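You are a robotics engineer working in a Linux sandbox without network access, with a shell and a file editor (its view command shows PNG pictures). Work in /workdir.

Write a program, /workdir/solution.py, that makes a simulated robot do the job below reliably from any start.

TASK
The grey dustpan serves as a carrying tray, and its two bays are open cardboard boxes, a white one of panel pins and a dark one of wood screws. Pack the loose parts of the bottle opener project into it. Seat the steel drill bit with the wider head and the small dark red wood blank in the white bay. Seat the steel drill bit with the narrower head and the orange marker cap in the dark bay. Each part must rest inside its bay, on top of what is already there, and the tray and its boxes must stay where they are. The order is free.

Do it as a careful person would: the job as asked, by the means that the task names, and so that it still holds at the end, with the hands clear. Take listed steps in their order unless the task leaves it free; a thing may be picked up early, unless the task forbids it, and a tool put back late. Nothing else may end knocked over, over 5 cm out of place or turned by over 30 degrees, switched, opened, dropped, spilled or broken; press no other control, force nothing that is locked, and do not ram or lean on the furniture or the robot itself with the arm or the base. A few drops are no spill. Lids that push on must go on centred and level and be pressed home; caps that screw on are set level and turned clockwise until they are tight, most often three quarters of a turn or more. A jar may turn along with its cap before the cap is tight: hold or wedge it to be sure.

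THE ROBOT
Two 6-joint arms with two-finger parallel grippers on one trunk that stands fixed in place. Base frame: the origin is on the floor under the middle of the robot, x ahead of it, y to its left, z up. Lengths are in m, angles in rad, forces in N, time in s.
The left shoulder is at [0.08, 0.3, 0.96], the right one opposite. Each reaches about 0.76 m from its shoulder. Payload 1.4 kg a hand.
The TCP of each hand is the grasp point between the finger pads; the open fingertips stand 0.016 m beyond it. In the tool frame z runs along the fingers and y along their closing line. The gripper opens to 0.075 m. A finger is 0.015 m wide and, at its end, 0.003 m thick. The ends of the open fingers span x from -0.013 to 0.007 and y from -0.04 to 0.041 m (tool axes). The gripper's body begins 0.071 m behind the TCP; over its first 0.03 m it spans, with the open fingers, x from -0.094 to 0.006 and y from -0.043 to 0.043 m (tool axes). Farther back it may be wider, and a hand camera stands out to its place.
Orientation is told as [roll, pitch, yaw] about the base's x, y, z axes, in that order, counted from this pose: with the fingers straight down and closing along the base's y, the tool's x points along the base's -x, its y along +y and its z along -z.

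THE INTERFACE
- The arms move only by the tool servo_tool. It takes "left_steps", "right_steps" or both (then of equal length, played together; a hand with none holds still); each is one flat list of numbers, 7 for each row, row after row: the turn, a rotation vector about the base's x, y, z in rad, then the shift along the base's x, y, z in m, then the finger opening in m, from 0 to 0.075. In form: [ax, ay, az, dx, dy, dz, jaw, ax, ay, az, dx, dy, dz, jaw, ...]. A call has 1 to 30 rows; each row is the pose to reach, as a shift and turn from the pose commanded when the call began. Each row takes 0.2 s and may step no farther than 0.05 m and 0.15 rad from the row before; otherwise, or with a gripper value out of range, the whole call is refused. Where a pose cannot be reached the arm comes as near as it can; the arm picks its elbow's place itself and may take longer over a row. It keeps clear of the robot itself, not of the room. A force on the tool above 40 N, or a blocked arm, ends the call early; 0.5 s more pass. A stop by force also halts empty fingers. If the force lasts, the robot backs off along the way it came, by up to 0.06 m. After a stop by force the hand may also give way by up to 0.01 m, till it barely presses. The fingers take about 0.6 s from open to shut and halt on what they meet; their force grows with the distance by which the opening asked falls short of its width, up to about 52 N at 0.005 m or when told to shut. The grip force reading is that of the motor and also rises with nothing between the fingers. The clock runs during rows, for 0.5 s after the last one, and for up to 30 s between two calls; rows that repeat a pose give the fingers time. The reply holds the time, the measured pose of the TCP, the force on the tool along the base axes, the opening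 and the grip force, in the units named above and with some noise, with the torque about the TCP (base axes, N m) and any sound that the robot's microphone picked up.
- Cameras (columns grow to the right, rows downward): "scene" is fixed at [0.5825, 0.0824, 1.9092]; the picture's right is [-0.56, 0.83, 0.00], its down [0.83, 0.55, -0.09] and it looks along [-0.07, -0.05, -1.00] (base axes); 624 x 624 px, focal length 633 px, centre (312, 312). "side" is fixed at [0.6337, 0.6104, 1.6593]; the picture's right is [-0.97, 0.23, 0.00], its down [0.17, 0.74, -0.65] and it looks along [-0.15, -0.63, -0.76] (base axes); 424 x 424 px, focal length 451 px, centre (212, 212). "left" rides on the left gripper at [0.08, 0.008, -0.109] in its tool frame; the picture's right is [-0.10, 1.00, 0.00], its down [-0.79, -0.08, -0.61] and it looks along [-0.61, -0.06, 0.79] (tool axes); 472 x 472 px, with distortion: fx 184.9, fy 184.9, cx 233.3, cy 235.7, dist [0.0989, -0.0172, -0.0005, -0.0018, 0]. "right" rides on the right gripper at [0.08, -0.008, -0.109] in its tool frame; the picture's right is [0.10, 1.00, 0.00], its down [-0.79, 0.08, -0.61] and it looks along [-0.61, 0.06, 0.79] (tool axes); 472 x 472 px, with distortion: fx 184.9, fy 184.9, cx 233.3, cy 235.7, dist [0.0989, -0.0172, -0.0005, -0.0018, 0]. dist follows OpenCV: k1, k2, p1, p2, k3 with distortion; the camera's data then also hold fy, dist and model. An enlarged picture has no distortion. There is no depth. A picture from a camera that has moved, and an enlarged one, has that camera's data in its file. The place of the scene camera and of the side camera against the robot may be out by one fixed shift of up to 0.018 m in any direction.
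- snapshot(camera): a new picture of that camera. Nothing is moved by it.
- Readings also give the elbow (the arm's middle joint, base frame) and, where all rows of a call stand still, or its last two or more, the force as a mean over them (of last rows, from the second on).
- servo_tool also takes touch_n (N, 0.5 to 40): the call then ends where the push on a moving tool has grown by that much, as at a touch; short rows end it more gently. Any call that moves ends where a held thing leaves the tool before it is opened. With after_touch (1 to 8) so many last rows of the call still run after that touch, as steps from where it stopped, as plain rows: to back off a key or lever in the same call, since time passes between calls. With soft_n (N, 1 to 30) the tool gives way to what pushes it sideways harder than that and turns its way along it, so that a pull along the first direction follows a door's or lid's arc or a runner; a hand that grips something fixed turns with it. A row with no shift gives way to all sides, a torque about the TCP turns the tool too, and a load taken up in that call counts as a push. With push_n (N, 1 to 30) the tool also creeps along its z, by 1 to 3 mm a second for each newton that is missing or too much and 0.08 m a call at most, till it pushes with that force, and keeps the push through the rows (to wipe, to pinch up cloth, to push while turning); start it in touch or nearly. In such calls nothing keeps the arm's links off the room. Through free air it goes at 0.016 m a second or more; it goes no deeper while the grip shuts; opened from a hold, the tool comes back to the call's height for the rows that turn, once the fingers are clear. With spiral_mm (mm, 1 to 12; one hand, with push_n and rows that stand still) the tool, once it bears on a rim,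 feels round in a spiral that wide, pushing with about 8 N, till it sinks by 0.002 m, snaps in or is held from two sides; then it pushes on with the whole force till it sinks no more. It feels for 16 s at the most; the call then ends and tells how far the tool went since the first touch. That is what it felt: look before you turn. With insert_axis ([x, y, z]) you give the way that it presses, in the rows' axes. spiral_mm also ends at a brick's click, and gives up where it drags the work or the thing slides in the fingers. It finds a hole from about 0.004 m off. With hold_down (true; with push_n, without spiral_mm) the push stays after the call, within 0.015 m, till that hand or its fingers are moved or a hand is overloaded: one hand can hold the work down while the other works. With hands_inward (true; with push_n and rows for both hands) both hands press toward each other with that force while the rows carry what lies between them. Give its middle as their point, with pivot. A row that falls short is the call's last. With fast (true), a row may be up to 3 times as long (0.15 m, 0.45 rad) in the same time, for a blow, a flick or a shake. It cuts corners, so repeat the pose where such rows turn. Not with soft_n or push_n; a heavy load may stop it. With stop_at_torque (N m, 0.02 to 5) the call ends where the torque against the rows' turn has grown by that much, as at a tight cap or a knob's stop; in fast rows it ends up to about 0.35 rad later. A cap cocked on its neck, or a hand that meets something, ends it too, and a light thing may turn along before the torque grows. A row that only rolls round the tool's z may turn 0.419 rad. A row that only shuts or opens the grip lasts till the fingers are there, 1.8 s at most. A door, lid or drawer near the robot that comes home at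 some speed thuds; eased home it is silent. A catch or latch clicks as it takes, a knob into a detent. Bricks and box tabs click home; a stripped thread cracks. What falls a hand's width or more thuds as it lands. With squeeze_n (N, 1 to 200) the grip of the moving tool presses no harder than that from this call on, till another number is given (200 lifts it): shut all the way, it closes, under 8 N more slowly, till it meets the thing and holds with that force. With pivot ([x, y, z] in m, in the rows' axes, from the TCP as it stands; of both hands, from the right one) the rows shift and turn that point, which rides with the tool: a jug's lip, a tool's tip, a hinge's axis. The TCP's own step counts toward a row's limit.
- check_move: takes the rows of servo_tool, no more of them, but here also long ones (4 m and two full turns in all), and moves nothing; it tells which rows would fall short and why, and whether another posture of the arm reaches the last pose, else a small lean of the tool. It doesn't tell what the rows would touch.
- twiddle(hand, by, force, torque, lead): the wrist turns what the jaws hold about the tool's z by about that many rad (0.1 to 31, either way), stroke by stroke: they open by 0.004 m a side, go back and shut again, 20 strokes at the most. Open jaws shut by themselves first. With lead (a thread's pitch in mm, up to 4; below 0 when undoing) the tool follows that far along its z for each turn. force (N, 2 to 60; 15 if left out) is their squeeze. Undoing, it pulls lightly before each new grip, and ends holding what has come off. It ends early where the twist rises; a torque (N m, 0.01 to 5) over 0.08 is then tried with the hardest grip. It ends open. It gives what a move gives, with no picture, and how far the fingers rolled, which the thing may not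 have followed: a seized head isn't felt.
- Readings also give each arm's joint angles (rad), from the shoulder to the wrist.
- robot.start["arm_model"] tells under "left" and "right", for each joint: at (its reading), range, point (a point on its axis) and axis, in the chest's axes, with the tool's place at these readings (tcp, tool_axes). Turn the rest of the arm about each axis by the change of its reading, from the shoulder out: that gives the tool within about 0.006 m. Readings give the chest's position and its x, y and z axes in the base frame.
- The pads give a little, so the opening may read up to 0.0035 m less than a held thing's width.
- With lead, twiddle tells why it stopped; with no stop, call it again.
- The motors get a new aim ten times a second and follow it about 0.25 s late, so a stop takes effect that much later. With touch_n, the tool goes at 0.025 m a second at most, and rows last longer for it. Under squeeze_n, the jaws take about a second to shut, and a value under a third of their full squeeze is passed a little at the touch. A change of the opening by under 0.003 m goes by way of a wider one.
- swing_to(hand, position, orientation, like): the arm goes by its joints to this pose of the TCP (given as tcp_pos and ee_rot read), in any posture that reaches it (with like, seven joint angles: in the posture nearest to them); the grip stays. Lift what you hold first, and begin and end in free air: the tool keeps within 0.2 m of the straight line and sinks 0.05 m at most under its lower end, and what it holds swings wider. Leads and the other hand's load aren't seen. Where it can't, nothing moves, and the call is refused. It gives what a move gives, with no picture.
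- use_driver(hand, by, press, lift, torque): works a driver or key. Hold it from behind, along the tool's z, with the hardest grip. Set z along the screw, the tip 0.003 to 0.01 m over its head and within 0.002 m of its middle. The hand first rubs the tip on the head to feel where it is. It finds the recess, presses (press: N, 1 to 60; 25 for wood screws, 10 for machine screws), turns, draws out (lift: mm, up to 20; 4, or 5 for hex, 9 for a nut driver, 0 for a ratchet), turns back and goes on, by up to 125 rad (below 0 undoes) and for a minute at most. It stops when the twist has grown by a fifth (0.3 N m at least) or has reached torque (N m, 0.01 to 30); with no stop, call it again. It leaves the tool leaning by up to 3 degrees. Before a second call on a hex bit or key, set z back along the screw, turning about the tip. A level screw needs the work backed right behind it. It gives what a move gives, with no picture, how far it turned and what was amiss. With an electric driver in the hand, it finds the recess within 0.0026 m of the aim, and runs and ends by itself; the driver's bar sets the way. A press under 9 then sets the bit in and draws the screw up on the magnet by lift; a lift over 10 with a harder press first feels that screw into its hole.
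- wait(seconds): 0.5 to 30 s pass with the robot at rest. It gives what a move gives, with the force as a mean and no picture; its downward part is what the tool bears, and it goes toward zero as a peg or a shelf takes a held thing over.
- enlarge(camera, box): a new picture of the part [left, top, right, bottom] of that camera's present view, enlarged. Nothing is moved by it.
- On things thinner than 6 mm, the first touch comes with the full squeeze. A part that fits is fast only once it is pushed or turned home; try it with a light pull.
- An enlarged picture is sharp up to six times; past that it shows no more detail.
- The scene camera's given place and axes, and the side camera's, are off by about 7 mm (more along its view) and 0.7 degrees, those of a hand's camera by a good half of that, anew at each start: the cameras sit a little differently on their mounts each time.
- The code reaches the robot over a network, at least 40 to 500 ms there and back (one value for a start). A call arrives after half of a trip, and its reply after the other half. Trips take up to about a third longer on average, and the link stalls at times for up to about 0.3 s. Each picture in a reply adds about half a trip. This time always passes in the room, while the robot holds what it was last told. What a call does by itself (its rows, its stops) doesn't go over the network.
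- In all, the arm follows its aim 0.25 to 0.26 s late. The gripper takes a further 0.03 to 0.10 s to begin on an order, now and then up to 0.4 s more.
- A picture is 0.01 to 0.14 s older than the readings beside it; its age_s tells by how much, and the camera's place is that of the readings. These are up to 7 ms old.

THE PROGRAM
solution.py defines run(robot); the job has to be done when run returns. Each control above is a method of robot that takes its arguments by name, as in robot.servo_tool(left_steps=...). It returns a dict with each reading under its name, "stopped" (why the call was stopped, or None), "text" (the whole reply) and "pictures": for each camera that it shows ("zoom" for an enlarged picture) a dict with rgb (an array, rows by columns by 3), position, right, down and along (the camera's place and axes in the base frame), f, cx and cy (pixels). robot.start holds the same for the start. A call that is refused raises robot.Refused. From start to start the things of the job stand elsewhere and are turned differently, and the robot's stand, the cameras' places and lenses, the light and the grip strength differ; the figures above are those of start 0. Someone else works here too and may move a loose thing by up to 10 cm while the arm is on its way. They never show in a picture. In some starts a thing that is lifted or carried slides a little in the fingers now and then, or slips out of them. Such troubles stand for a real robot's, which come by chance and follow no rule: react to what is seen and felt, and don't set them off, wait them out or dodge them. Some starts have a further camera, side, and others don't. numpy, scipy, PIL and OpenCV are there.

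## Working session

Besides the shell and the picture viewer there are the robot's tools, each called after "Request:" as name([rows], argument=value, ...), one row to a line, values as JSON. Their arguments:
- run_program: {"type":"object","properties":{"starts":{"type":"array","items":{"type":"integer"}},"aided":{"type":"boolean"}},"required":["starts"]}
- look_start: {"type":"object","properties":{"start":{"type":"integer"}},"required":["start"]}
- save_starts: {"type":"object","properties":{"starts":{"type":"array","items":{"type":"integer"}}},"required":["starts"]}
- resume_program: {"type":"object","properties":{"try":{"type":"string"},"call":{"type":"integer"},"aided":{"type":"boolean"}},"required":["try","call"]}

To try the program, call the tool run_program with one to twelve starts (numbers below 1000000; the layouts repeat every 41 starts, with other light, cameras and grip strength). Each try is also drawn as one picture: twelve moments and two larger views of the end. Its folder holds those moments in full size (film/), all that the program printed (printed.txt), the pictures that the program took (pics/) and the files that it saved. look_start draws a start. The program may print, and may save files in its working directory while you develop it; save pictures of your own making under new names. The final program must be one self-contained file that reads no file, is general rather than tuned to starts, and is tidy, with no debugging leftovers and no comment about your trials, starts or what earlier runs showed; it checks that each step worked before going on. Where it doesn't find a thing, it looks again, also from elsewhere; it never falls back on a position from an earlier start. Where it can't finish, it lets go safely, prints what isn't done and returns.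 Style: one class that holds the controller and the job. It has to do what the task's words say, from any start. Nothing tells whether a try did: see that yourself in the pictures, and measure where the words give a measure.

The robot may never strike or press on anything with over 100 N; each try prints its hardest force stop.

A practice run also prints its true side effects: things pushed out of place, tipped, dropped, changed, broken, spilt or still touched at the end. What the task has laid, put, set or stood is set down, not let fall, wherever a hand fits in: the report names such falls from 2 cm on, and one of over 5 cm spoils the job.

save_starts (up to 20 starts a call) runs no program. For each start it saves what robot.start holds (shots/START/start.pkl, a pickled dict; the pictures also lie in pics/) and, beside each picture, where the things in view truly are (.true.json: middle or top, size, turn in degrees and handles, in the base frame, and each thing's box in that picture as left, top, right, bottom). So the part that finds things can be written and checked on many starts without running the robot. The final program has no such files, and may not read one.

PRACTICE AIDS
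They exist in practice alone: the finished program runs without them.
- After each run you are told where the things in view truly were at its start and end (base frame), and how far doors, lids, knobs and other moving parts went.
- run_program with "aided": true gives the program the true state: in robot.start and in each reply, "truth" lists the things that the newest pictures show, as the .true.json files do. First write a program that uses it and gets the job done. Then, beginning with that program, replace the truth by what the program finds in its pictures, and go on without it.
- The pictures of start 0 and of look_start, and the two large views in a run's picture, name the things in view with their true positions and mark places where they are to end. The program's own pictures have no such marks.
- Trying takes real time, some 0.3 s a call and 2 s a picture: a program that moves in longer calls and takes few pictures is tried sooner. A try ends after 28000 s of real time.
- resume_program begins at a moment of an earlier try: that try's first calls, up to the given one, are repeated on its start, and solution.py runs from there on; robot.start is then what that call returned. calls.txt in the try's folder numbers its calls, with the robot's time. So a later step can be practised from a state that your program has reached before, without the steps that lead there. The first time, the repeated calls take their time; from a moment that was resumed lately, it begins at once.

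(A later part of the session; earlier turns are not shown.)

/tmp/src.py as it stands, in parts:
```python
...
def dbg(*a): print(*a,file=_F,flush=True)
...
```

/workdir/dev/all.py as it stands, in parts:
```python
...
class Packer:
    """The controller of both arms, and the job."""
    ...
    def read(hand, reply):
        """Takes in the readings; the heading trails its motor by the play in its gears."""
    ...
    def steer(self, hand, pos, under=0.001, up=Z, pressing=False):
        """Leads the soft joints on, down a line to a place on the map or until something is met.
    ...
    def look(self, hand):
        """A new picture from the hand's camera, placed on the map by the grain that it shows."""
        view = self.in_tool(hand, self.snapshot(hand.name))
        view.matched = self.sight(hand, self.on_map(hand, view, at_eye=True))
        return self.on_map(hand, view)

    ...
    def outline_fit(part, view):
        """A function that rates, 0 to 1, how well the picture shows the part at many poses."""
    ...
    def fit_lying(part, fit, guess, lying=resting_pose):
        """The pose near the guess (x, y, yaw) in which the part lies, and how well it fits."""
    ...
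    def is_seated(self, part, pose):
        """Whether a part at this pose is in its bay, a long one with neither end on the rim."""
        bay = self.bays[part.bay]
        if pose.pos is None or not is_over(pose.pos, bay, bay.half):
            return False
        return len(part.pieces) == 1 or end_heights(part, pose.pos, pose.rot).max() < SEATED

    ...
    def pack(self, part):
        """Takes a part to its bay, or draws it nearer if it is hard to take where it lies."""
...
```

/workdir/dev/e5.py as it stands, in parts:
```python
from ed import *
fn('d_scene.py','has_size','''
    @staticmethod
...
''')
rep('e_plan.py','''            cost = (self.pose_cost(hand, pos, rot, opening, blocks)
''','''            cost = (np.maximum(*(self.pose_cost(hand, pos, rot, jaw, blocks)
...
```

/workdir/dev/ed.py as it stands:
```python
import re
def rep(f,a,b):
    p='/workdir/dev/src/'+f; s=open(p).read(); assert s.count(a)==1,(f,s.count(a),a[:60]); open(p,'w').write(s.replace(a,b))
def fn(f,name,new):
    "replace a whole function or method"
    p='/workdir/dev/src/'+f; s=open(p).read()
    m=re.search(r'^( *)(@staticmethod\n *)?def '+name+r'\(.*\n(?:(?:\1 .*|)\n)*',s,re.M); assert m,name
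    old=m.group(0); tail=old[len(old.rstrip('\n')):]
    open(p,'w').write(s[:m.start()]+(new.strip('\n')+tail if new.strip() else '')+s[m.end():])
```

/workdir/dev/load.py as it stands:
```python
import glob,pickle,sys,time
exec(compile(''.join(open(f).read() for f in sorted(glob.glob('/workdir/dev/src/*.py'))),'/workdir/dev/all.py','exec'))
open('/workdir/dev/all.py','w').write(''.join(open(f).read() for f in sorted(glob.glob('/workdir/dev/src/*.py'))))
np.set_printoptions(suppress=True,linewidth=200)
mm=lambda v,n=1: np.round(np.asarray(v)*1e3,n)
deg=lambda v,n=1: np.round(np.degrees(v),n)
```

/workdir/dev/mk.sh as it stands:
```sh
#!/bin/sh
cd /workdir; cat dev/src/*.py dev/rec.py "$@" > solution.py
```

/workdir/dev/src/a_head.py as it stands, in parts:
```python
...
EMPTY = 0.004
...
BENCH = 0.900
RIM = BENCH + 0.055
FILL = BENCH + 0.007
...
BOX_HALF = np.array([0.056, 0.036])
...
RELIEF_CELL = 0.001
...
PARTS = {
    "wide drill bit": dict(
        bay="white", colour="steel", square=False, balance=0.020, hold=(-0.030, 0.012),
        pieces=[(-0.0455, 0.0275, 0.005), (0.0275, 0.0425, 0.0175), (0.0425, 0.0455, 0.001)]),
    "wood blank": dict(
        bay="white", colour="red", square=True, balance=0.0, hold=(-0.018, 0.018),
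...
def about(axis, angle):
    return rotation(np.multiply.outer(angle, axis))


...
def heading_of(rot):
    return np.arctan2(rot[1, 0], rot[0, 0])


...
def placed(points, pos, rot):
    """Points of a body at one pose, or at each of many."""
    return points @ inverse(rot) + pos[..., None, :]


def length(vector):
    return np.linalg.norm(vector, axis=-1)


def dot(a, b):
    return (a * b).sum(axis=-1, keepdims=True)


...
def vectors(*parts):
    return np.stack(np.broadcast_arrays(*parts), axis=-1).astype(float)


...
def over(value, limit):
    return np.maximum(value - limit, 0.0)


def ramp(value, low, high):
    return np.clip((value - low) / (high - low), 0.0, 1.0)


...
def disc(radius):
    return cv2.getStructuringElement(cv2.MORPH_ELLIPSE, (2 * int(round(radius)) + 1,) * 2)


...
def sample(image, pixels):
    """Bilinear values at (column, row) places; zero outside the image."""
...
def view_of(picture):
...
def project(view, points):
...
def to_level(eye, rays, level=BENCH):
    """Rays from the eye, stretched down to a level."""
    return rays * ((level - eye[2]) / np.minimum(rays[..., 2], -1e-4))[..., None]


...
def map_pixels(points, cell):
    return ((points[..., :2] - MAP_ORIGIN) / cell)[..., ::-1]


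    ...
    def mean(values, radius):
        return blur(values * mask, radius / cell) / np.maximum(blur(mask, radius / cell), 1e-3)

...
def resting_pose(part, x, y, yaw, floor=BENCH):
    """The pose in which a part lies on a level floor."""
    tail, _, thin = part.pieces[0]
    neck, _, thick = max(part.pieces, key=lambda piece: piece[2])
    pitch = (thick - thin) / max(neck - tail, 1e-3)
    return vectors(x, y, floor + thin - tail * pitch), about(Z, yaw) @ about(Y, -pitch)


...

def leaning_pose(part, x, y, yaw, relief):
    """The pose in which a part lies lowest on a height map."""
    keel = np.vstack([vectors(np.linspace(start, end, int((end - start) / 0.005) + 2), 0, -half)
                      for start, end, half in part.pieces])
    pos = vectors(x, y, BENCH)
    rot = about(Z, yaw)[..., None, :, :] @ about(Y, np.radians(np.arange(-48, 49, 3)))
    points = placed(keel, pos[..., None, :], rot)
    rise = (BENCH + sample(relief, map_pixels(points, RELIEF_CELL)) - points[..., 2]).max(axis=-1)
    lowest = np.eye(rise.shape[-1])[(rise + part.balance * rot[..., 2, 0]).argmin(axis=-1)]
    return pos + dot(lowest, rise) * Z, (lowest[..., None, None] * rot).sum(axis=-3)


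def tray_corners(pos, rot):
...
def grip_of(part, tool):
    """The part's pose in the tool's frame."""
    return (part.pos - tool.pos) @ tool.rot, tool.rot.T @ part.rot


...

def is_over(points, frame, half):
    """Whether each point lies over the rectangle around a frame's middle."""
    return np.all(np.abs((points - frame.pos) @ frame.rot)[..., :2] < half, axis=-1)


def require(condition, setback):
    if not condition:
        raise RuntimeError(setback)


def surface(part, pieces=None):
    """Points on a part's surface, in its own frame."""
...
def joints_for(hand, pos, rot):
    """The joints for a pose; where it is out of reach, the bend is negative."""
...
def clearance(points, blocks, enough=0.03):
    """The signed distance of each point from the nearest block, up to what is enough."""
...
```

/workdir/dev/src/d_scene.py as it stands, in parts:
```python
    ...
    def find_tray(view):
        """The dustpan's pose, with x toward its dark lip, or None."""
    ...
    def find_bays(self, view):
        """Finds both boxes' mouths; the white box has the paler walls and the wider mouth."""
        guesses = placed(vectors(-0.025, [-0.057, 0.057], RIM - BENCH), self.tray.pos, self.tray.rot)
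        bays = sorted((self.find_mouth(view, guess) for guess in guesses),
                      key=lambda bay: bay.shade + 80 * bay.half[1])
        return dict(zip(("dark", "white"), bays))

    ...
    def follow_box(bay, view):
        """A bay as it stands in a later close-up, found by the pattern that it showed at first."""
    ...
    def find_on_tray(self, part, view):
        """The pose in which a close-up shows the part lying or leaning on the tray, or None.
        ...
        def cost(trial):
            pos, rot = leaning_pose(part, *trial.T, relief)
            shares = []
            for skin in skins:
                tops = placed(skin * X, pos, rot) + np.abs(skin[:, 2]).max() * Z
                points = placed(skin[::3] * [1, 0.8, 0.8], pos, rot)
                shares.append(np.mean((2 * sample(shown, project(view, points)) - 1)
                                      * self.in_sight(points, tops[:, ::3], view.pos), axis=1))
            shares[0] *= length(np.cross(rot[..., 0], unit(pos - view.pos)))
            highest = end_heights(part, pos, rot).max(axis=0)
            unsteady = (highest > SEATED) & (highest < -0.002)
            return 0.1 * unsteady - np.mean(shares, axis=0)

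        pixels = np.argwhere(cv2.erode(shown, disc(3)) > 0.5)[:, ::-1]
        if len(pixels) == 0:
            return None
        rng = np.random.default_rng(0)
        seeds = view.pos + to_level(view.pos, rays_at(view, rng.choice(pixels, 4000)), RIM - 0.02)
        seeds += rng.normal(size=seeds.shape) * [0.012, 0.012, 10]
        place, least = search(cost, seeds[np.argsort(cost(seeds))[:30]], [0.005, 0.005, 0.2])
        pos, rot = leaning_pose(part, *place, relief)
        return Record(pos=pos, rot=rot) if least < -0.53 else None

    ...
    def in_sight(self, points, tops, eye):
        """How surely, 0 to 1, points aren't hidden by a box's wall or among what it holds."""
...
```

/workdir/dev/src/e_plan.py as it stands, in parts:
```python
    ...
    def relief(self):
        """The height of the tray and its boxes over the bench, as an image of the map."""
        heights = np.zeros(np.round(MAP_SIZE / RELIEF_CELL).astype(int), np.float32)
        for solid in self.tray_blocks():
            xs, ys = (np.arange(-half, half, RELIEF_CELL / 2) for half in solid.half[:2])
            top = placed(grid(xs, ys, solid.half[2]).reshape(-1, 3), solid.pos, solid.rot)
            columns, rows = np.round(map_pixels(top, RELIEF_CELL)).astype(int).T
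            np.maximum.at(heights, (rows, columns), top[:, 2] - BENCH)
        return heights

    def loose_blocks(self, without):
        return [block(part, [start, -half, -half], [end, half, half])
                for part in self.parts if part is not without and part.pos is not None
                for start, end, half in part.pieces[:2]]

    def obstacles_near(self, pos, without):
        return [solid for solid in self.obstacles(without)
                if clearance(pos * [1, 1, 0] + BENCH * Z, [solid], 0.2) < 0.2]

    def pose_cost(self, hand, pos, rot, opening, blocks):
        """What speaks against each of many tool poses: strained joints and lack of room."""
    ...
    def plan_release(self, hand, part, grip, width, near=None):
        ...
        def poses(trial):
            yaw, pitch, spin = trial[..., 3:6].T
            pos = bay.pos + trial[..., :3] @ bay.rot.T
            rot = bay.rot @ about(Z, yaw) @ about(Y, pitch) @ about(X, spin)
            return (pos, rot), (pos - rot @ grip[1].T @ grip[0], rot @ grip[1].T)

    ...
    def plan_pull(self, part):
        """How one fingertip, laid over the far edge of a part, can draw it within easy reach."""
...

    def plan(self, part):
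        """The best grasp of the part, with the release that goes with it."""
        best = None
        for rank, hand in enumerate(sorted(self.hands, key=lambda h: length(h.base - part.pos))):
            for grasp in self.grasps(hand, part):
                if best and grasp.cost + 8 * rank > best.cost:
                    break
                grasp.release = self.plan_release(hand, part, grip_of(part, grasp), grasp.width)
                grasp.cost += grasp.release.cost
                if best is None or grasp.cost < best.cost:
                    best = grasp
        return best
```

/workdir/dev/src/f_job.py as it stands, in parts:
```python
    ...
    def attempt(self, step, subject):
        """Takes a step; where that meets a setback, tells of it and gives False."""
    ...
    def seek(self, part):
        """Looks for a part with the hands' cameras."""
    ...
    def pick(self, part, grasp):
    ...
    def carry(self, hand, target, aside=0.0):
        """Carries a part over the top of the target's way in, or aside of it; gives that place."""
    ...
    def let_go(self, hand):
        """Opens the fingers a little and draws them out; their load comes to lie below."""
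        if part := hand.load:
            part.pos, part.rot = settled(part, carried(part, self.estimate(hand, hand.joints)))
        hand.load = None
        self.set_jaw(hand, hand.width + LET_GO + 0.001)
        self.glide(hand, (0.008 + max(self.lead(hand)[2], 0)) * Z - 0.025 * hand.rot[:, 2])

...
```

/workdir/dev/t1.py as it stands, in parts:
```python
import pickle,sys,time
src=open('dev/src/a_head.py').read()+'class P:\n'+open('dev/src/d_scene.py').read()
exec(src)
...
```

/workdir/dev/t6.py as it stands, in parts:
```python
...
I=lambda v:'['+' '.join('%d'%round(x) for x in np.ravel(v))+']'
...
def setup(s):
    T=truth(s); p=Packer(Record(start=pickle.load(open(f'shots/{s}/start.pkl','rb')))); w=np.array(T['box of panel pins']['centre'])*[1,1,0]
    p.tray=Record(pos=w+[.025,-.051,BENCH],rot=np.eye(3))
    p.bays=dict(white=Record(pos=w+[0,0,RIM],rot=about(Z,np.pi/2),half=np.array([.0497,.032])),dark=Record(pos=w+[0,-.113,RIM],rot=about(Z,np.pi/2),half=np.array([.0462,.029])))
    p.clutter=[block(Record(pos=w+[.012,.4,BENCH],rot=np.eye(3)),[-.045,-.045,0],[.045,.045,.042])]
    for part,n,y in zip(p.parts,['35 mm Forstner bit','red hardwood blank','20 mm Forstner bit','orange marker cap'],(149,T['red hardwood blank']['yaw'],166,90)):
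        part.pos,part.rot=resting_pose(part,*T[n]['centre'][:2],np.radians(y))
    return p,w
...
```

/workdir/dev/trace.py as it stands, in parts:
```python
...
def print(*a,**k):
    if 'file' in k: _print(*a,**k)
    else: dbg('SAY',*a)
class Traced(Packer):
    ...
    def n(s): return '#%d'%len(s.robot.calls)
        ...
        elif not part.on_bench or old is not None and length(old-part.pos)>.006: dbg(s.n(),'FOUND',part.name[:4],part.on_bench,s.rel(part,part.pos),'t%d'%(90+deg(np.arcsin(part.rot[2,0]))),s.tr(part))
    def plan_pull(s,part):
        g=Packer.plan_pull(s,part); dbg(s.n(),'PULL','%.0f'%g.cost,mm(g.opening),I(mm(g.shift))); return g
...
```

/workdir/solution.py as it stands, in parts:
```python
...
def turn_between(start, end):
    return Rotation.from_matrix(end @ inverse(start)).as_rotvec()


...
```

View /workdir/dev/t.png

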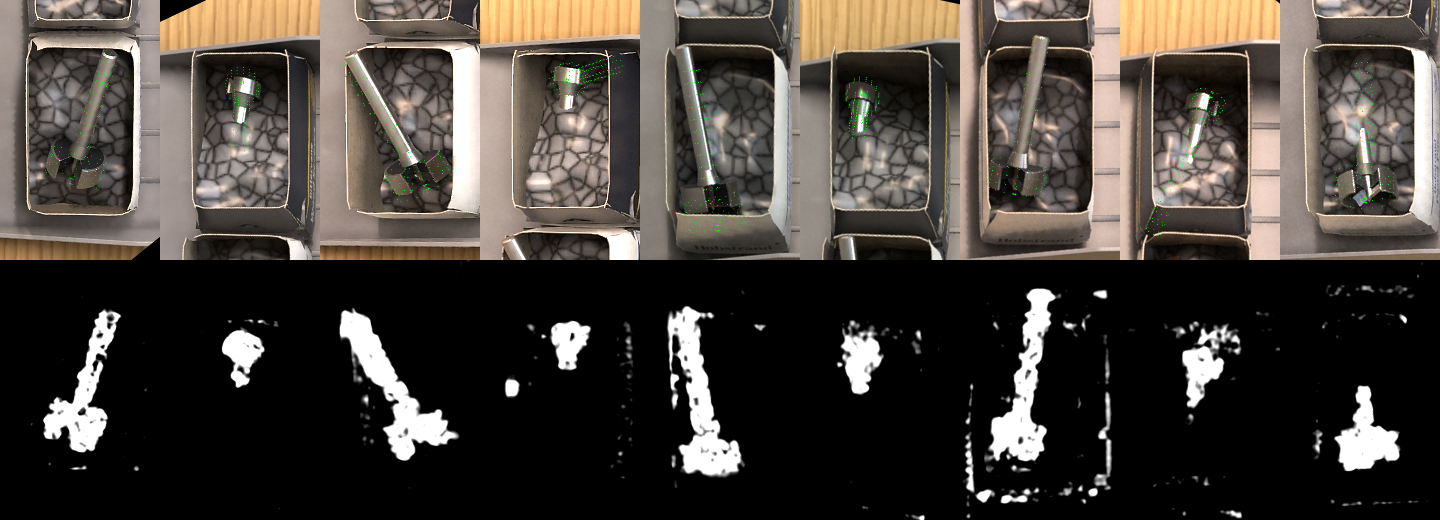

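```bash
cd /workdir/dev && cat > e6.py <<'E'
from ed import *
fn('a_head.py','leaning_pose','''
def leaning_pose(part, x, y, yaw, relief):
    """The pose in which a part lies lowest on a height map."""
    along, thick = np.vstack([vectors(np.linspace(start, end, int((end - start) / 0.005) + 2), half)
                              for start, end, half in part.pieces]).T
    pos = vectors(x, y, BENCH)
    rot = about(Z, yaw)[..., None, :, :] @ about(Y, np.radians(np.arange(-48, 49, 3)))
    axis = pos[..., None, None, :] + along[:, None] * rot[..., None, :, 0]
    rise = (BENCH + sample(relief, map_pixels(axis, RELIEF_CELL)) + thick - axis[..., 2]).max(-1)
    lowest = np.eye(rise.shape[-1])[(rise + part.balance * rot[..., 2, 0]).argmin(axis=-1)]
    return pos + dot(lowest, rise) * Z, (lowest[..., None, None] * rot).sum(axis=-3)
''')
rep('d_scene.py','''                shares.append(np.mean((2 * sample(shown, project(view, points)) - 1)
                                      * self.in_sight(points, tops[:, ::3], view.pos), axis=1))
''','''                shares.append(self.agreement(sample(shown, project(view, points)), points,
                                             tops[:, ::3], view.pos))
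''')
fn('d_scene.py','in_sight','''
    def agreement(self, shown, points, tops, eye):
        """How well, -1 to 1, points on a part show just where nothing on the tray hides them."""
        at_rim = eye + to_level(eye, points - eye, RIM)
        bare = ramp(tops[..., 2] - FILL, 0.01, 0.02)
        rating = 2 * shown - 1
        for bay in self.bays.values():
            within = is_over(at_rim, bay, bay.half) * (bare * (2 * shown - 1) - (1 - bare) * shown)
            rating = np.where(is_over(points, bay, BOX_HALF) & (points[..., 2] < RIM), within, rating)
        return rating.mean(axis=-1)
''')
rep('e_plan.py','''top[:, 2] - BENCH)
        return heights
''','''top[:, 2] - BENCH)
        return cv2.dilate(heights, disc(DIL))
''')
E
python e6.py; cat > t51.py <<'E'
import load,os
from t38 import *
def prepared():
    for f in sorted(glob.glob('ontray_*.pkl')):
        g='/tmp/prep_'+f
        if not os.path.exists(g):
            out=[]
            for c in pickle.load(open(f,'rb')):
                v,b=view_of(c['after']),view_of(c['before']); P=Packer.__new__(Packer); P.tray=P.find_tray(view_of(c['whole'])); P.bays={}; P.bays=b.bays=P.find_bays(b); P.bays={n:P.follow_box(q,v) for n,q in P.bays.items()}
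                out.append(({k:c[k] for k in('name','rel','tilt','tag')},P.tray,P.bays,b.bays))
            pickle.dump(out,open(g,'wb'))
        for c,(_,t,bays,old) in zip(pickle.load(open(f,'rb')),pickle.load(open(g,'rb'))):
            v,b=view_of(c['after']),view_of(c['before']); P=Packer.__new__(Packer); P.tray=t; P.bays=bays; b.bays=old; yield c,P,v,b
if __name__=='__main__':
  got={}; _s=load.search; rest=[]
  def s2(*a): got['r']=_s(*a); return got['r']
  for a in sys.argv[1:]: exec(a,vars(load))
  for c,P,v,b in prepared():
    load.search=s2; part=Record(name=c['name'],tray_before=b,**PARTS[c['name']]); bay=P.bays[part.bay]; got.clear(); P.find_on_tray(part,v); load.search=_s
    if not got: continue
    r=Record(score=-got['r'][1]); r.pos,r.rot=leaning_pose(part,*got['r'][0],P.relief())
    s=P.is_seated(part,r); out=c['rel'][2]>.935 or np.any(np.abs(c['rel'][:2])>[.035,.05])
    if out: print(c['tag'],c['name'][:4],'%.2f'%r.score,'SEATED!'*int(s),mm(r.pos-bay.pos*[1,1,0]-c['rel'],0),90+deg(np.arcsin(r.rot[2,0]),0),c['tilt'])
    else: rest.append((s,round(float(r.score),2)))
  print('false',sorted([b for a,b in rest if not a])[::-1][:8],'right',sorted([b for a,b in rest if a])[::-1][:5],len(rest))
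E
python t51.py DIL=2; (python t51.py DIL=3 > /tmp/a.txt & python t51.py DIL=5 > /tmp/b.txt; wait; cat /tmp/a.txt /tmp/b.txt)
```

```text
015/10 wide 0.76  [-2.  1. -1.] 66.0 63
018/42 wide 0.66  [-1.  8. 13.] 48.0 132
018/42 narr 0.65  [-2.  4.  2.] 132.0 133
018/46 wide 0.68  [-4.  3.  7.] 138.0 134
018/46 narr 0.73  [0. 1. 2.] 132.0 133
018/50 wide 0.71  [-1.  6. 10.] 138.0 134
018/50 narr 0.68  [-0.  1.  2.] 132.0 133
021/130 wide 0.90  [-3.  5. -0.] 66.0 63
021/89 wide 0.76  [-3. 11. -1.] 66.0 63
021/94 wide 0.96  [-0.  3. -0.] 63.0 60
false [0.49, 0.44, 0.44, 0.43, 0.39, 0.38, 0.34, 0.34] right [0.54, 0.5, 0.44, 0.42, 0.42] 42
015/10 wide 0.76  [-2.  1. -1.] 66.0 63
018/42 wide 0.66  [-1.  8. 13.] 48.0 132
018/42 narr 0.65  [-2.  4.  2.] 132.0 133
018/46 wide 0.70  [-3.  7. 10.] 138.0 134
018/46 narr 0.72  [-0.  1.  2.] 132.0 133
018/50 wide 0.71  [-1.  6. 10.] 138.0 134
018/50 narr 0.68  [-1.  1.  2.] 132.0 133
021/130 wide 0.91  [-4.  5. -0.] 66.0 63
021/89 wide 0.81  [-4.  1. -1.] 66.0 63
021/94 wide 0.96  [-0.  3. -0.] 63.0 60
false [0.49, 0.49, 0.45, 0.44, 0.4, 0.39, 0.37, 0.36] right [0.53, 0.44, 0.43, 0.41, 0.39] 42
015/10 wide 0.76  [-2.  1. -1.] 66.0 63
018/42 wide 0.67  [6. 9. 4.] 132.0 132
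018/42 narr 0.64  [-2.  2.  2.] 132.0 133
018/46 wide 0.70  [-3.  7. 10.] 138.0 134
018/46 narr 0.73  [-3. 11.  9.] 138.0 133
018/50 wide 0.71  [-1.  6. 10.] 138.0 134
018/50 narr 0.68  [-1.  1.  2.] 132.0 133
021/130 wide 0.92  [-5.  4. -0.] 66.0 63
021/89 wide 0.83  [-5. 12.  6.] 54.0 63
021/94 wide 0.96  [-0.  3. -0.] 63.0 60
false [0.5, 0.48, 0.47, 0.44, 0.43, 0.42, 0.42, 0.39] right [0.51, 0.43] 42
```

```bash
cd /workdir/dev && cat > e6.py <<'E'
from ed import *
rep('e_plan.py','disc(DIL)','disc(3)')
rep('d_scene.py','least < -0.53','least < -0.58')
rep('e_plan.py','''                for part in self.parts if part is not without and part.pos is not None
''','''                for part in self.parts
                if part.pos is not None and not (without and without.name == part.name)
''')
rep('a_head.py','''def is_over(points''','''def holding(grip, pos, rot):
    """The tool's poses that give a held part these."""
    return pos - rot @ grip[1].T @ grip[0], rot @ grip[1].T


def is_over(points''')
rep('e_plan.py','return (pos, rot), (pos - rot @ grip[1].T @ grip[0], rot @ grip[1].T)','return (pos, rot), holding(grip, pos, rot)')
rep('e_plan.py','''    def plan(self, part):''','''    def plan_turn(self, part, hand):
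        """A grasp, and a pose that lays the part down turned, so that it is easier to pack."""
        blocks, grasps = self.obstacles_near(part.pos, part), self.grasps(hand, part)
        x, y, spin = (values.ravel() for values in np.meshgrid(
            [-0.04, -0.02, 0.0], [-0.02, 0.0, 0.02, 0.04], np.radians(np.arange(-75, 76, 15))))
        found = []
        for turn in (-2.4, -1.75, 1.75, 2.4):
            pos, rot = resting_pose(part, part.pos[0] + x, part.pos[1] + y * hand.side,
                                    heading_of(part.rot) + turn)
            room = clearance(placed(surface(part), pos, rot), blocks[1:]).min(axis=1)
            tools = [holding(grip_of(part, grasp), pos, rot @ about(X, spin)) for grasp in grasps]
            costs = np.array([grasp.cost + self.pose_cost(hand, *tool, grasp.opening, blocks)
                              for grasp, tool in zip(grasps, tools)]) + (over(0.02, room) / 0.004) ** 2
            way, place = np.unravel_index(costs.argmin(), costs.shape)
            setting = Record(pos=tools[way][0][place], rot=tools[way][1][place], up=Z)
            then = self.plan(Record(**vars(part) | dict(pos=pos[place], rot=rot[place])))
            found.append(Record(grasp=grasps[way], setting=setting, then=then, turn=turn, own=costs.min(), d=(x[place], y[place], spin[place]),
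                                cost=then.cost + costs.min() / 10))
        self.found = found
        return min(found, key=lambda turn: turn.cost)

    def plan(self, part):''')
E
python e6.py; cd ..; cat > dev/t52.py <<'E'
import sys,re; sys.path.insert(0,'dev')
from t6 import *
for s in map(int,sys.argv[1:]):
    p,w=setup(s); part=p.parts[0]; g=p.plan(part); print(s,w[:2],'blank',mm(p.parts[1].pos-part.pos,0)[:2],'now %.0f %.0f'%(g.cost,g.release.cost),I(deg(g.release.place[4])))
    t=time.time(); p.plan_turn(part,g.hand)
    for f in p.found: print('  ',f.turn,'own %.0f'%f.own,np.round(f.d,2),I(joints_for(g.hand,f.grasp.pos,f.grasp.rot)*100),I(joints_for(g.hand,f.setting.pos,f.setting.rot)*100),f.then.hand.name,'%.0f %.0f'%(f.then.cost,f.then.release.cost),I(deg(f.then.release.place[3:6])))
    print('%.0fs'%(time.time()-t))
E
(python dev/t52.py 7 1 12 > /tmp/a.txt & python dev/t52.py 0 14 4 > /tmp/b.txt; wait; cat /tmp/a.txt /tmp/b.txt)
```

```text
7 [ 0.67 -0.05] blank [-83.  -5.] now 28 22 [-4]
0 [0.67 0.05] blank [ 36. 119.] now 15 11 [-22]Traceback (most recent call last):
  File "/workdir/dev/t52.py", line 5, in <module>
    t=time.time(); p.plan_turn(part,g.hand)
                   ~~~~~~~~~~~^^^^^^^^^^^^^
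  File "/workdir/dev/all.py", line 1379, in plan_turn
    then = self.plan(Record(**vars(part) | dict(pos=pos[place], rot=rot[place])))
                                                                    ~~~^^^^^^^
IndexError: index 3 is out of bounds for axis 0 with size 3
Traceback (most recent call last):
  File "/workdir/dev/t52.py", line 5, in <module>
    t=time.time(); p.plan_turn(part,g.hand)
                   ~~~~~~~~~~~^^^^^^^^^^^^^
  File "/workdir/dev/all.py", line 1379, in plan_turn
    then = self.plan(Record(**vars(part) | dict(pos=pos[place], rot=rot[place])))
                                                                    ~~~^^^^^^^
IndexError: index 3 is out of bounds for axis 0 with size 3
```

```bash
cd /workdir && sed -i 's/dict(pos=pos\[place\], rot=rot\[place\])/dict(pos=pos[place], rot=rot)/' dev/src/e_plan.py && (python dev/t52.py 7 1 12 > /tmp/a.txt & python dev/t52.py 0 14 4 > /tmp/b.txt; wait; cat /tmp/a.txt /tmp/b.txt)
```

```text
7 [ 0.67 -0.05] blank [-83.  -5.] now 28 22 [-4]
   -2.4 own 10169 [-0.04 -0.02 -0.52] [-45 112 22 100 37 -41] [-10 138 -120 204 -96 271] left 17 15 [196 -31 30]
   -1.75 own 3210 [-0.02 -0.02 -1.31] [-45 112 22 100 37 -41] [-8 122 125 -153 -129 -149] left 16 14 [196 -26 51]
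   1.75 own 23 [-0.04  0.04  0.52] [-34 98 49 75 -1 -29] [-40 95 51 118 69 170] left 19 17 [188 -29 15]
   2.4 own 6404 [-0.04  0.04  1.05] [-45 112 22 100 37 -41] [-45 122 -59 170 66 253] left 17 16 [197 -26 17]
5s
1 [ 0.62 -0.05] blank [ 9. 85.] now 18 15 [-8]
   -2.4 own 8767 [ 0.    0.04 -0.79] [-39 94 48 100 7 -24] [-1 136 -106 210 -85 269] left 18 14 [172 -7 25]
   -1.75 own 3157 [-0.04 -0.02 -1.31] [-39 94 48 100 7 -24] [-13 67 179 -68 -117 -208] left 9 8 [196 -29 17]
   1.75 own 6 [-0.04  0.    0.52] [-39 94 48 100 7 -24] [-47 74 84 105 50 175] left 9 8 [195 -28 -7]
   2.4 own 5387 [-0.02  0.04  0.52] [-39 94 48 100 7 -24] [-42 120 -51 180 55 245] left 10 9 [197 -26 -3]
6s
12 [ 0.62 -0.05] blank [138. 130.] now 18 15 [-9]
   -2.4 own 8763 [ 0.    0.04 -0.79] [-39 94 48 100 7 -24] [-1 136 -105 210 -85 269] left 11 9 [167 -27 50]
   -1.75 own 3158 [-0.04 -0.02 -1.31] [-39 94 48 100 7 -24] [-13 67 179 -68 -117 -208] left 10 8 [193 -30 18]
   1.75 own 6 [-0.04  0.    0.52] [-39 94 48 100 7 -24] [-47 74 85 105 50 175] left 10 8 [193 -29 -6]
   2.4 own 5379 [-0.02  0.04  0.52] [-39 94 48 100 7 -24] [-42 120 -51 180 55 245] left 11 10 [190 -28 16]
6s
0 [0.67 0.05] blank [ 36. 119.] now 15 11 [-22]
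   -2.4 own 9626 [-0.04 -0.02 -0.52] [-23 97 46 93 13 -49] [4 134 -117 212 -76 270] left 13 10 [169 -27 52]
   -1.75 own 3004 [-0.04 -0.02 -1.31] [-23 97 46 93 13 -49] [12 90 153 -81 -146 -205] left 11 10 [196 -24 27]
   1.75 own 4 [-0.04  0.    0.52] [-20 93 54 86 2 -46] [-25 88 58 114 50 150] left 11 9 [194 -27 5]
   2.4 own 3825 [-0.04  0.04  0.79] [-23 97 46 93 13 -49] [-23 99 40 143 60 224] left 11 10 [196 -26 5]
5s
14 [ 0.57 -0.05] blank [  5. 143.] now 13 11 [-23]
   -2.4 own 4941 [-0.04  0.02 -1.31] [-38 87 58 114 -5 -16] [0 105 80 173 -117 240] left 7 5 [168 -31 27]
   -1.75 own 26 [-0.04 -0.02 -0.26] [-38 87 58 114 -5 -16] [-38 70 89 119 -38 -197] left 7 5 [168 -31 27]
   1.75 own 4 [-0.04  0.04  0.  ] [-38 87 58 114 -5 -16] [-38 82 66 143 32 159] left 7 6 [190 -31 -14]
   2.4 own 4512 [0.   0.04 0.26] [-38 87 58 114 -5 -16] [-40 93 48 152 40 235] left 8 6 [187 -32 1]
7s
4 [0.62 0.  ] blank [ -5. 109.] now 13 10 [-22]
   -2.4 own 8236 [ 0.    0.02 -0.79] [-30 92 51 106 5 -31] [4 135 -96 207 -86 268] left 10 8 [192 -28 9]
   -1.75 own 3287 [-0.04 -0.02 -1.31] [-30 92 51 106 5 -31] [-2 64 184 -68 -121 -212] left 9 8 [168 -28 36]
   1.75 own 3 [-0.04  0.02  0.26] [-30 92 51 106 5 -31] [-30 92 48 140 38 152] left 9 7 [170 -29 19]
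   2.4 own 4085 [0.   0.04 0.52] [-30 92 51 106 5 -31] [-30 119 -22 169 50 228] left 9 7 [189 -29 -2]
6s
```

```bash
cd /workdir && (python dev/t6.py 7 1 12 > /tmp/a.txt & python dev/t6.py 0 3 4 > /tmp/b.txt; wait; cat /tmp/a.txt /tmp/b.txt)
```

```text
start 7 [ 0.67 -0.05]
   wide l10 gc 6 t39 grip [5 6] [49 75 -29] | rc 21 [0 -1 4] [-8 -4 -40] s0.06 [45 41 -140] marg [3 7] room 3 drop 37 1s
   wood r56 gc 4 t48 grip [0 9] [63 50 -18] | rc 7 [-10 0 -1] [170 2 11] s-0.02 [53 48 -41] marg [9 13] room 4 drop 36 1s
   narr r10 gc 3 t41 grip [-9 22] [63 67 -29] | rc 6 [6 -11 -16] [176 -30 47] s-0.31 [48 87 167] marg [8 9] room 4 drop 27 1s
   mark r52 gc 3 t20 grip [0 12] [66 106 1] | rc 3 [1 -9 -17] [3 0 -26] s0.00 [52 64 -13] marg [17 11] room 4 drop 24 1s
start 1 [ 0.62 -0.05]
   wide l10 gc 3 t28 grip [-2 10] [48 100 -24] | rc 14 [0 0 -4] [-6 -9 -32] s0.01 [52 63 -132] marg [3 9] room 4 drop 30 1s
   wood l56 gc 4 t40 grip [0 9] [112 46 -12] | rc 7 [-10 -1 -1] [-11 -2 -19] s0.03 [51 43 23] marg [9 11] room 4 drop 36 1s
   narr r10 gc 1 t32 grip [-5 15] [64 85 -27] | rc 5 [-6 -4 -19] [15 -30 -27] s0.30 [50 112 -174] marg [9 9] room 4 drop 24 1s
   mark r14 gc 1 t0 grip [0 10] [71 139 149] | rc 3 [-2 -11 -18] [179 -4 25] s0.02 [52 107 -174] marg [17 10] room 3 drop 23 1s
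start 12 [ 0.62 -0.05]
   wide l10 gc 3 t30 grip [-2 7] [61 90 -18] | rc 15 [-2 -3 -2] [7 -19 -48] s0.18 [43 65 -128] marg [4 11] room 4 drop 36 1s
   wood l22 gc 2 t52 grip [-1 10] [53 44 6] | rc 11 [-10 -3 0] [-7 -15 -45] s-0.03 [47 64 -146] marg [8 9] room 4 drop 37 0s
   narr r10 gc 1 t32 grip [-5 15] [64 85 -27] | rc 5 [-6 -4 -18] [16 -30 -27] s0.28 [50 112 -174] marg [9 9] room 4 drop 24 1s
   mark r14 gc 1 t0 grip [0 10] [71 139 149] | rc 3 [-2 -11 -19] [179 -4 25] s-0.04 [50 108 -175] marg [16 10] room 3 drop 22 1s
start 0 [0.67 0.05]
   wide l10 gc 4 t33 grip [1 10] [54 86 -46] | rc 11 [-4 -6 -3] [16 -21 -35] s0.30 [44 64 -133] marg [6 8] room 4 drop 36 1s
   wood l22 gc 1 t44 grip [-1 10] [64 62 33] | rc 12 [-10 -7 0] [180 16 46] s0.01 [46 66 -150] marg [8 8] room 4 drop 37 1s
   narr r10 gc 5 t41 grip [-9 22] [38 81 -43] | rc 10 [5 -12 -12] [176 -28 54] s-0.32 [44 74 160] marg [7 8] room 3 drop 30 0s
   mark r52 gc 3 t20 grip [0 12] [55 112 -18] | rc 4 [4 -9 -12] [4 -2 -34] s-0.00 [51 49 -23] marg [14 10] room 4 drop 29 1s
start 3 [0.52 0.1 ]
   wide l10 gc 1 t6 grip [-12 6] [93 121 -43] | rc 5 [7 -6 -15] [164 -28 8] s-0.23 [57 135 162] marg [8 9] room 5 drop 26 1s
   wood l22 gc 4 t52 grip [9 -3] [44 58 39] | rc 6 [12 -3 -15] [168 0 11] s-0.32 [81 118 -161] marg [8 9] room 4 drop 22 0s
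   narr r10 gc 1 t36 grip [-5 16] [121 63 -58] | rc 4 [7 -4 -19] [166 -30 27] s-0.30 [54 109 96] marg [8 9] room 4 drop 23 1s
   mark r14 gc 0 t16 grip [0 11] [145 102 -172] | rc 2 [10 -6 -24] [6 14 -16] s-0.03 [50 125 -189] marg [9 13] room 3 drop 17 2s
start 4 [0.62 0.  ]
   wide l10 gc 3 t30 grip [-2 7] [75 85 -27] | rc 10 [-4 -6 -4] [16 -22 -48] s0.30 [49 69 -122] marg [6 9] room 4 drop 36 1s
   wood l56 gc 4 t40 grip [0 9] [127 41 -16] | rc 10 [-9 -4 -3] [-11 -6 -12] s-0.03 [49 59 17] marg [9 9] room 3 drop 34 1s
   narr r10 gc 1 t36 grip [-5 16] [75 73 -34] | rc 6 [6 -11 -16] [176 -30 35] s-0.29 [50 97 146] marg [8 9] room 4 drop 26 1s
   mark r14 gc 0 t8 grip [0 11] [74 136 -152] | rc 3 [6 -10 -16] [2 7 -28] s0.04 [50 101 -173] marg [11 11] room 4 drop 25 1s
```

```bash
cd /workdir/dev && cat > e6.py <<'E'
from ed import *
fn('e_plan.py','plan_turn','''
    def plan_turn(self, part, hand):
        """The best way to lay a round part down turned about and pack it from there, or None."""
        blocks, grasps = self.obstacles_near(part.pos, part), self.grasps(hand, part)
        x, y, spin = (values.ravel() for values in np.meshgrid(
            [-0.04, -0.02, 0.0], [-0.02, 0.0, 0.02, 0.04, 0.06], np.radians(np.arange(-75, 76, 15))))
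        found = []
        for angle in (-2.0, -1.75, -1.5, 1.5, 1.75, 2.0):
            pos, rot = resting_pose(part, part.pos[0] + x, part.pos[1] + y * hand.side,
                                    heading_of(part.rot) + angle)
            room = clearance(placed(surface(part), pos, rot), blocks[1:]).min(axis=1)
            tools = [holding(grip_of(part, grasp), pos, rot @ about(X, spin)) for grasp in grasps]
            costs = (over(0.025, room) / 0.005) ** 2 + [
                grasp.cost + self.pose_cost(hand, *tool, grasp.opening, blocks)
                for grasp, tool in zip(grasps, tools)]
            way, place = np.unravel_index(costs.argmin(), costs.shape)
            if costs.min() < 30:
                then = self.plan(Record(**vars(part) | dict(pos=pos[place], rot=rot)))
                setting = Record(pos=tools[way][0][place], rot=tools[way][1][place], up=Z)
                found.append(Record(grasp=grasps[way], setting=setting, then=then, turn=angle, own=costs.min(), d=(x[place], y[place], spin[place]),
                                    cost=then.cost + costs.min() / 10))
        self.found = found
        return min(found, key=lambda turn: turn.cost, default=None)
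''')
fn('f_job.py','pack','''
    def pack(self, part):
        """Takes a part to its bay; one that lies badly is first drawn nearer or turned about."""
        if part.pos is None:
            self.seek(part)
        grasp = self.plan(part)
        if part.on_bench and grasp.cost - grasp.release.cost > 25:
            pull = self.plan_pull(part)
            if pull.cost < 150:
                return self.pull(part, pull)
        if part.on_bench and not part.square and grasp.release.cost > 12.5:
            turn = self.plan_turn(part, grasp.hand)
            if turn and turn.cost < grasp.cost - 3:
                self.pick(part, turn.grasp)
                return self.set_down(grasp.hand, turn.setting)
        require(grasp.cost < 120, "there is no safe way to take it")
        self.pick(part, grasp)
        return self.place(part, grasp)
''')
fn('f_job.py','put_back','''
    def set_down(self, hand, target):
        self.carry(hand, target)
        self.look(hand)
        self.steer(hand, target.pos)
        self.let_go(hand)
''')
fn('f_job.py','withdraw','''
    def withdraw(self, hand):
        """Sets a part that is still held down where it lay, and parks the hand."""
        subject = f"{hand.name} hand"
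        for _ in range(3):
            if hand.load and hand.width > EMPTY:
                self.attempt(partial(self.set_down, hand, hand.load.grasp), subject)
        if hand.jaw == 0:
            self.attempt(partial(self.let_go, hand), subject)
        for _ in range(3):
            if self.attempt(partial(self.park, hand), subject):
                break
''')
fn('f_job.py','confirm','''
    def confirm(self, part, target):
        """Looks at a part from close by; where it has shifted a little, the target follows."""
        view = self.look(target.hand)
        if not part.on_bench:
            return
        guess = [*part.pos[:2], heading_of(part.rot)]
        found = self.fit_lying(part, self.outline_fit(part, view), guess)
        turn = found.rot @ part.rot.T
        change = max(length(found.pos - part.pos), 0.06 * abs(heading_of(turn)))
        require(found.score > 0.38 and change < 0.012, "it doesn't lie where it was seen")
        if change > 0.005:
            target.pos, target.rot = found.pos + turn @ (target.pos - part.pos), turn @ target.rot
            part.pos, part.rot = found.pos, found.rot
''')
E
python e6.py; cd ..; (python dev/t52.py 7 1 > /tmp/a.txt & python dev/t52.py 12 0 > /tmp/b.txt; wait; cat /tmp/a.txt /tmp/b.txt); grep -h "  fit " runs/019*/dbg.txt | awk '{print $3}' | sort | uniq -c; python - <<'E'
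import re,glob,numpy as np
D={}
for f in glob.glob('/workdir/runs/0[12][19]*/dbg.txt'):
    L=open(f).read().split('\n')
    for a,b in zip(L,L[1:]):
        m=re.match(r'#\d+ +fit (\w+) ([\d.]+) \[.*?\] \[(.*?)\] \[(.*?)\]',b)
        if m and 'sight' in a: D.setdefault(m[1],[]).append([float(m[2]),*map(float,m[3].split()[:2]),float(m[4])])
for k,v in D.items():
    v=np.array(v); print(k,len(v),v[::2].mean(0).round(2),v[::2].std(0).round(2),np.hypot(*v[:,1:3].T).max().round(1),v[:,0].min())
E
```

```text
7 [ 0.67 -0.05] blank [-83.  -5.] now 28 22 [-4]
   1.5 own 9 [-0.02  0.06  0.52] [-34 98 49 75 -1 -29] [-32 83 76 82 56 132] left 24 19 [-12 -14 -73]
   1.75 own 14 [-0.04  0.06  0.52] [-34 98 49 75 -1 -29] [-37 89 63 109 68 165] left 19 17 [188 -29 15]
3s
1 [ 0.62 -0.05] blank [ 9. 85.] now 18 15 [-8]
   -1.5 own 14 [-0.04  0.   -0.26] [-39 94 48 100 7 -24] [-27 69 95 97 -54 -187] left 9 8 [196 -29 17]
   1.5 own 6 [-0.04  0.    0.52] [-39 94 48 100 7 -24] [-43 65 101 85 40 145] left 11 9 [171 -31 15]
   1.75 own 6 [-0.04  0.    0.52] [-39 94 48 100 7 -24] [-47 74 84 105 50 175] left 9 8 [195 -28 -7]
   2.0 own 7 [-0.04  0.06  0.52] [-39 94 48 100 7 -24] [-37 71 88 113 53 193] left 10 9 [197 -30 -3]
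8s
12 [ 0.62 -0.05] blank [138. 130.] now 18 15 [-9]
   -1.5 own 14 [-0.04  0.   -0.26] [-39 94 48 100 7 -24] [-27 69 96 97 -54 -187] left 10 8 [193 -30 18]
   1.5 own 3 [-0.04  0.04  0.26] [-39 94 48 100 7 -24] [-37 87 58 126 43 132] left 12 9 [169 -29 19]
   1.75 own 6 [-0.04  0.    0.52] [-39 94 48 100 7 -24] [-47 74 85 105 50 175] left 10 8 [193 -29 -6]
   2.0 own 6 [0.   0.06 0.52] [-39 94 48 100 7 -24] [-34 93 51 127 52 189] left 10 9 [166 -28 16]
7s
0 [0.67 0.05] blank [ 36. 119.] now 15 11 [-22]
   1.5 own 4 [-0.04  0.02  0.52] [-23 97 46 93 13 -49] [-18 88 57 111 35 115] left 15 14 [164 -13 24]
   1.75 own 4 [-0.04  0.06  0.52] [-23 97 46 93 13 -49] [-12 93 47 123 41 134] left 13 10 [176 -29 12]
   2.0 own 4 [-0.04  0.06  0.52] [-20 93 54 86 2 -46] [-16 93 49 127 54 167] left 11 9 [196 -28 -3]
4s
     64 mark
     92 narr
     74 wide
     45 wood
wide 32 [ 0.63 -1.21  0.76 -0.34] [0.03 0.63 0.89 0.99] 2.7 0.6
wood 36 [ 0.9  -0.08  0.48 -0.31] [0.02 1.45 1.01 0.87] 3.9 0.76
narr 32 [ 0.64 -0.77 -0.59  0.32] [0.01 0.73 0.62 0.7 ] 2.2 0.62
mark 32 [ 0.87 -0.17  0.34  0.07] [0.01 0.61 1.15 0.48] 2.7 0.81
```

```bash
cd /workdir/dev && cat > e6.py <<'E'
from ed import *
rep('e_plan.py','''setting=setting, then=then, turn=angle, own=costs.min(), d=(x[place], y[place], spin[place]),
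''','''setting=setting,
''')
rep('e_plan.py','        self.found = found\n','')
s=open('trace.py').read()
s=s.replace('''    def plan_pull(''','''    def plan_turn(s,part,h):
        s.plan=partial(Packer.plan,s); g=Packer.plan_turn(s,part,h); del s.plan; dbg(s.n(),'TURN',g and ('%.0f'%g.cost+I(deg(turn_between(g.grasp.rot,g.setting.rot)))+I(mm(g.setting.pos-g.grasp.pos)))); return g
    def plan_pull(''')
open('trace.py','w').write(s)
E
python e6.py; cd ..; dev/mk.sh dev/trace.py; python -c "import ast;ast.parse(open('solution.py').read())"
```

```text
(no output)
```

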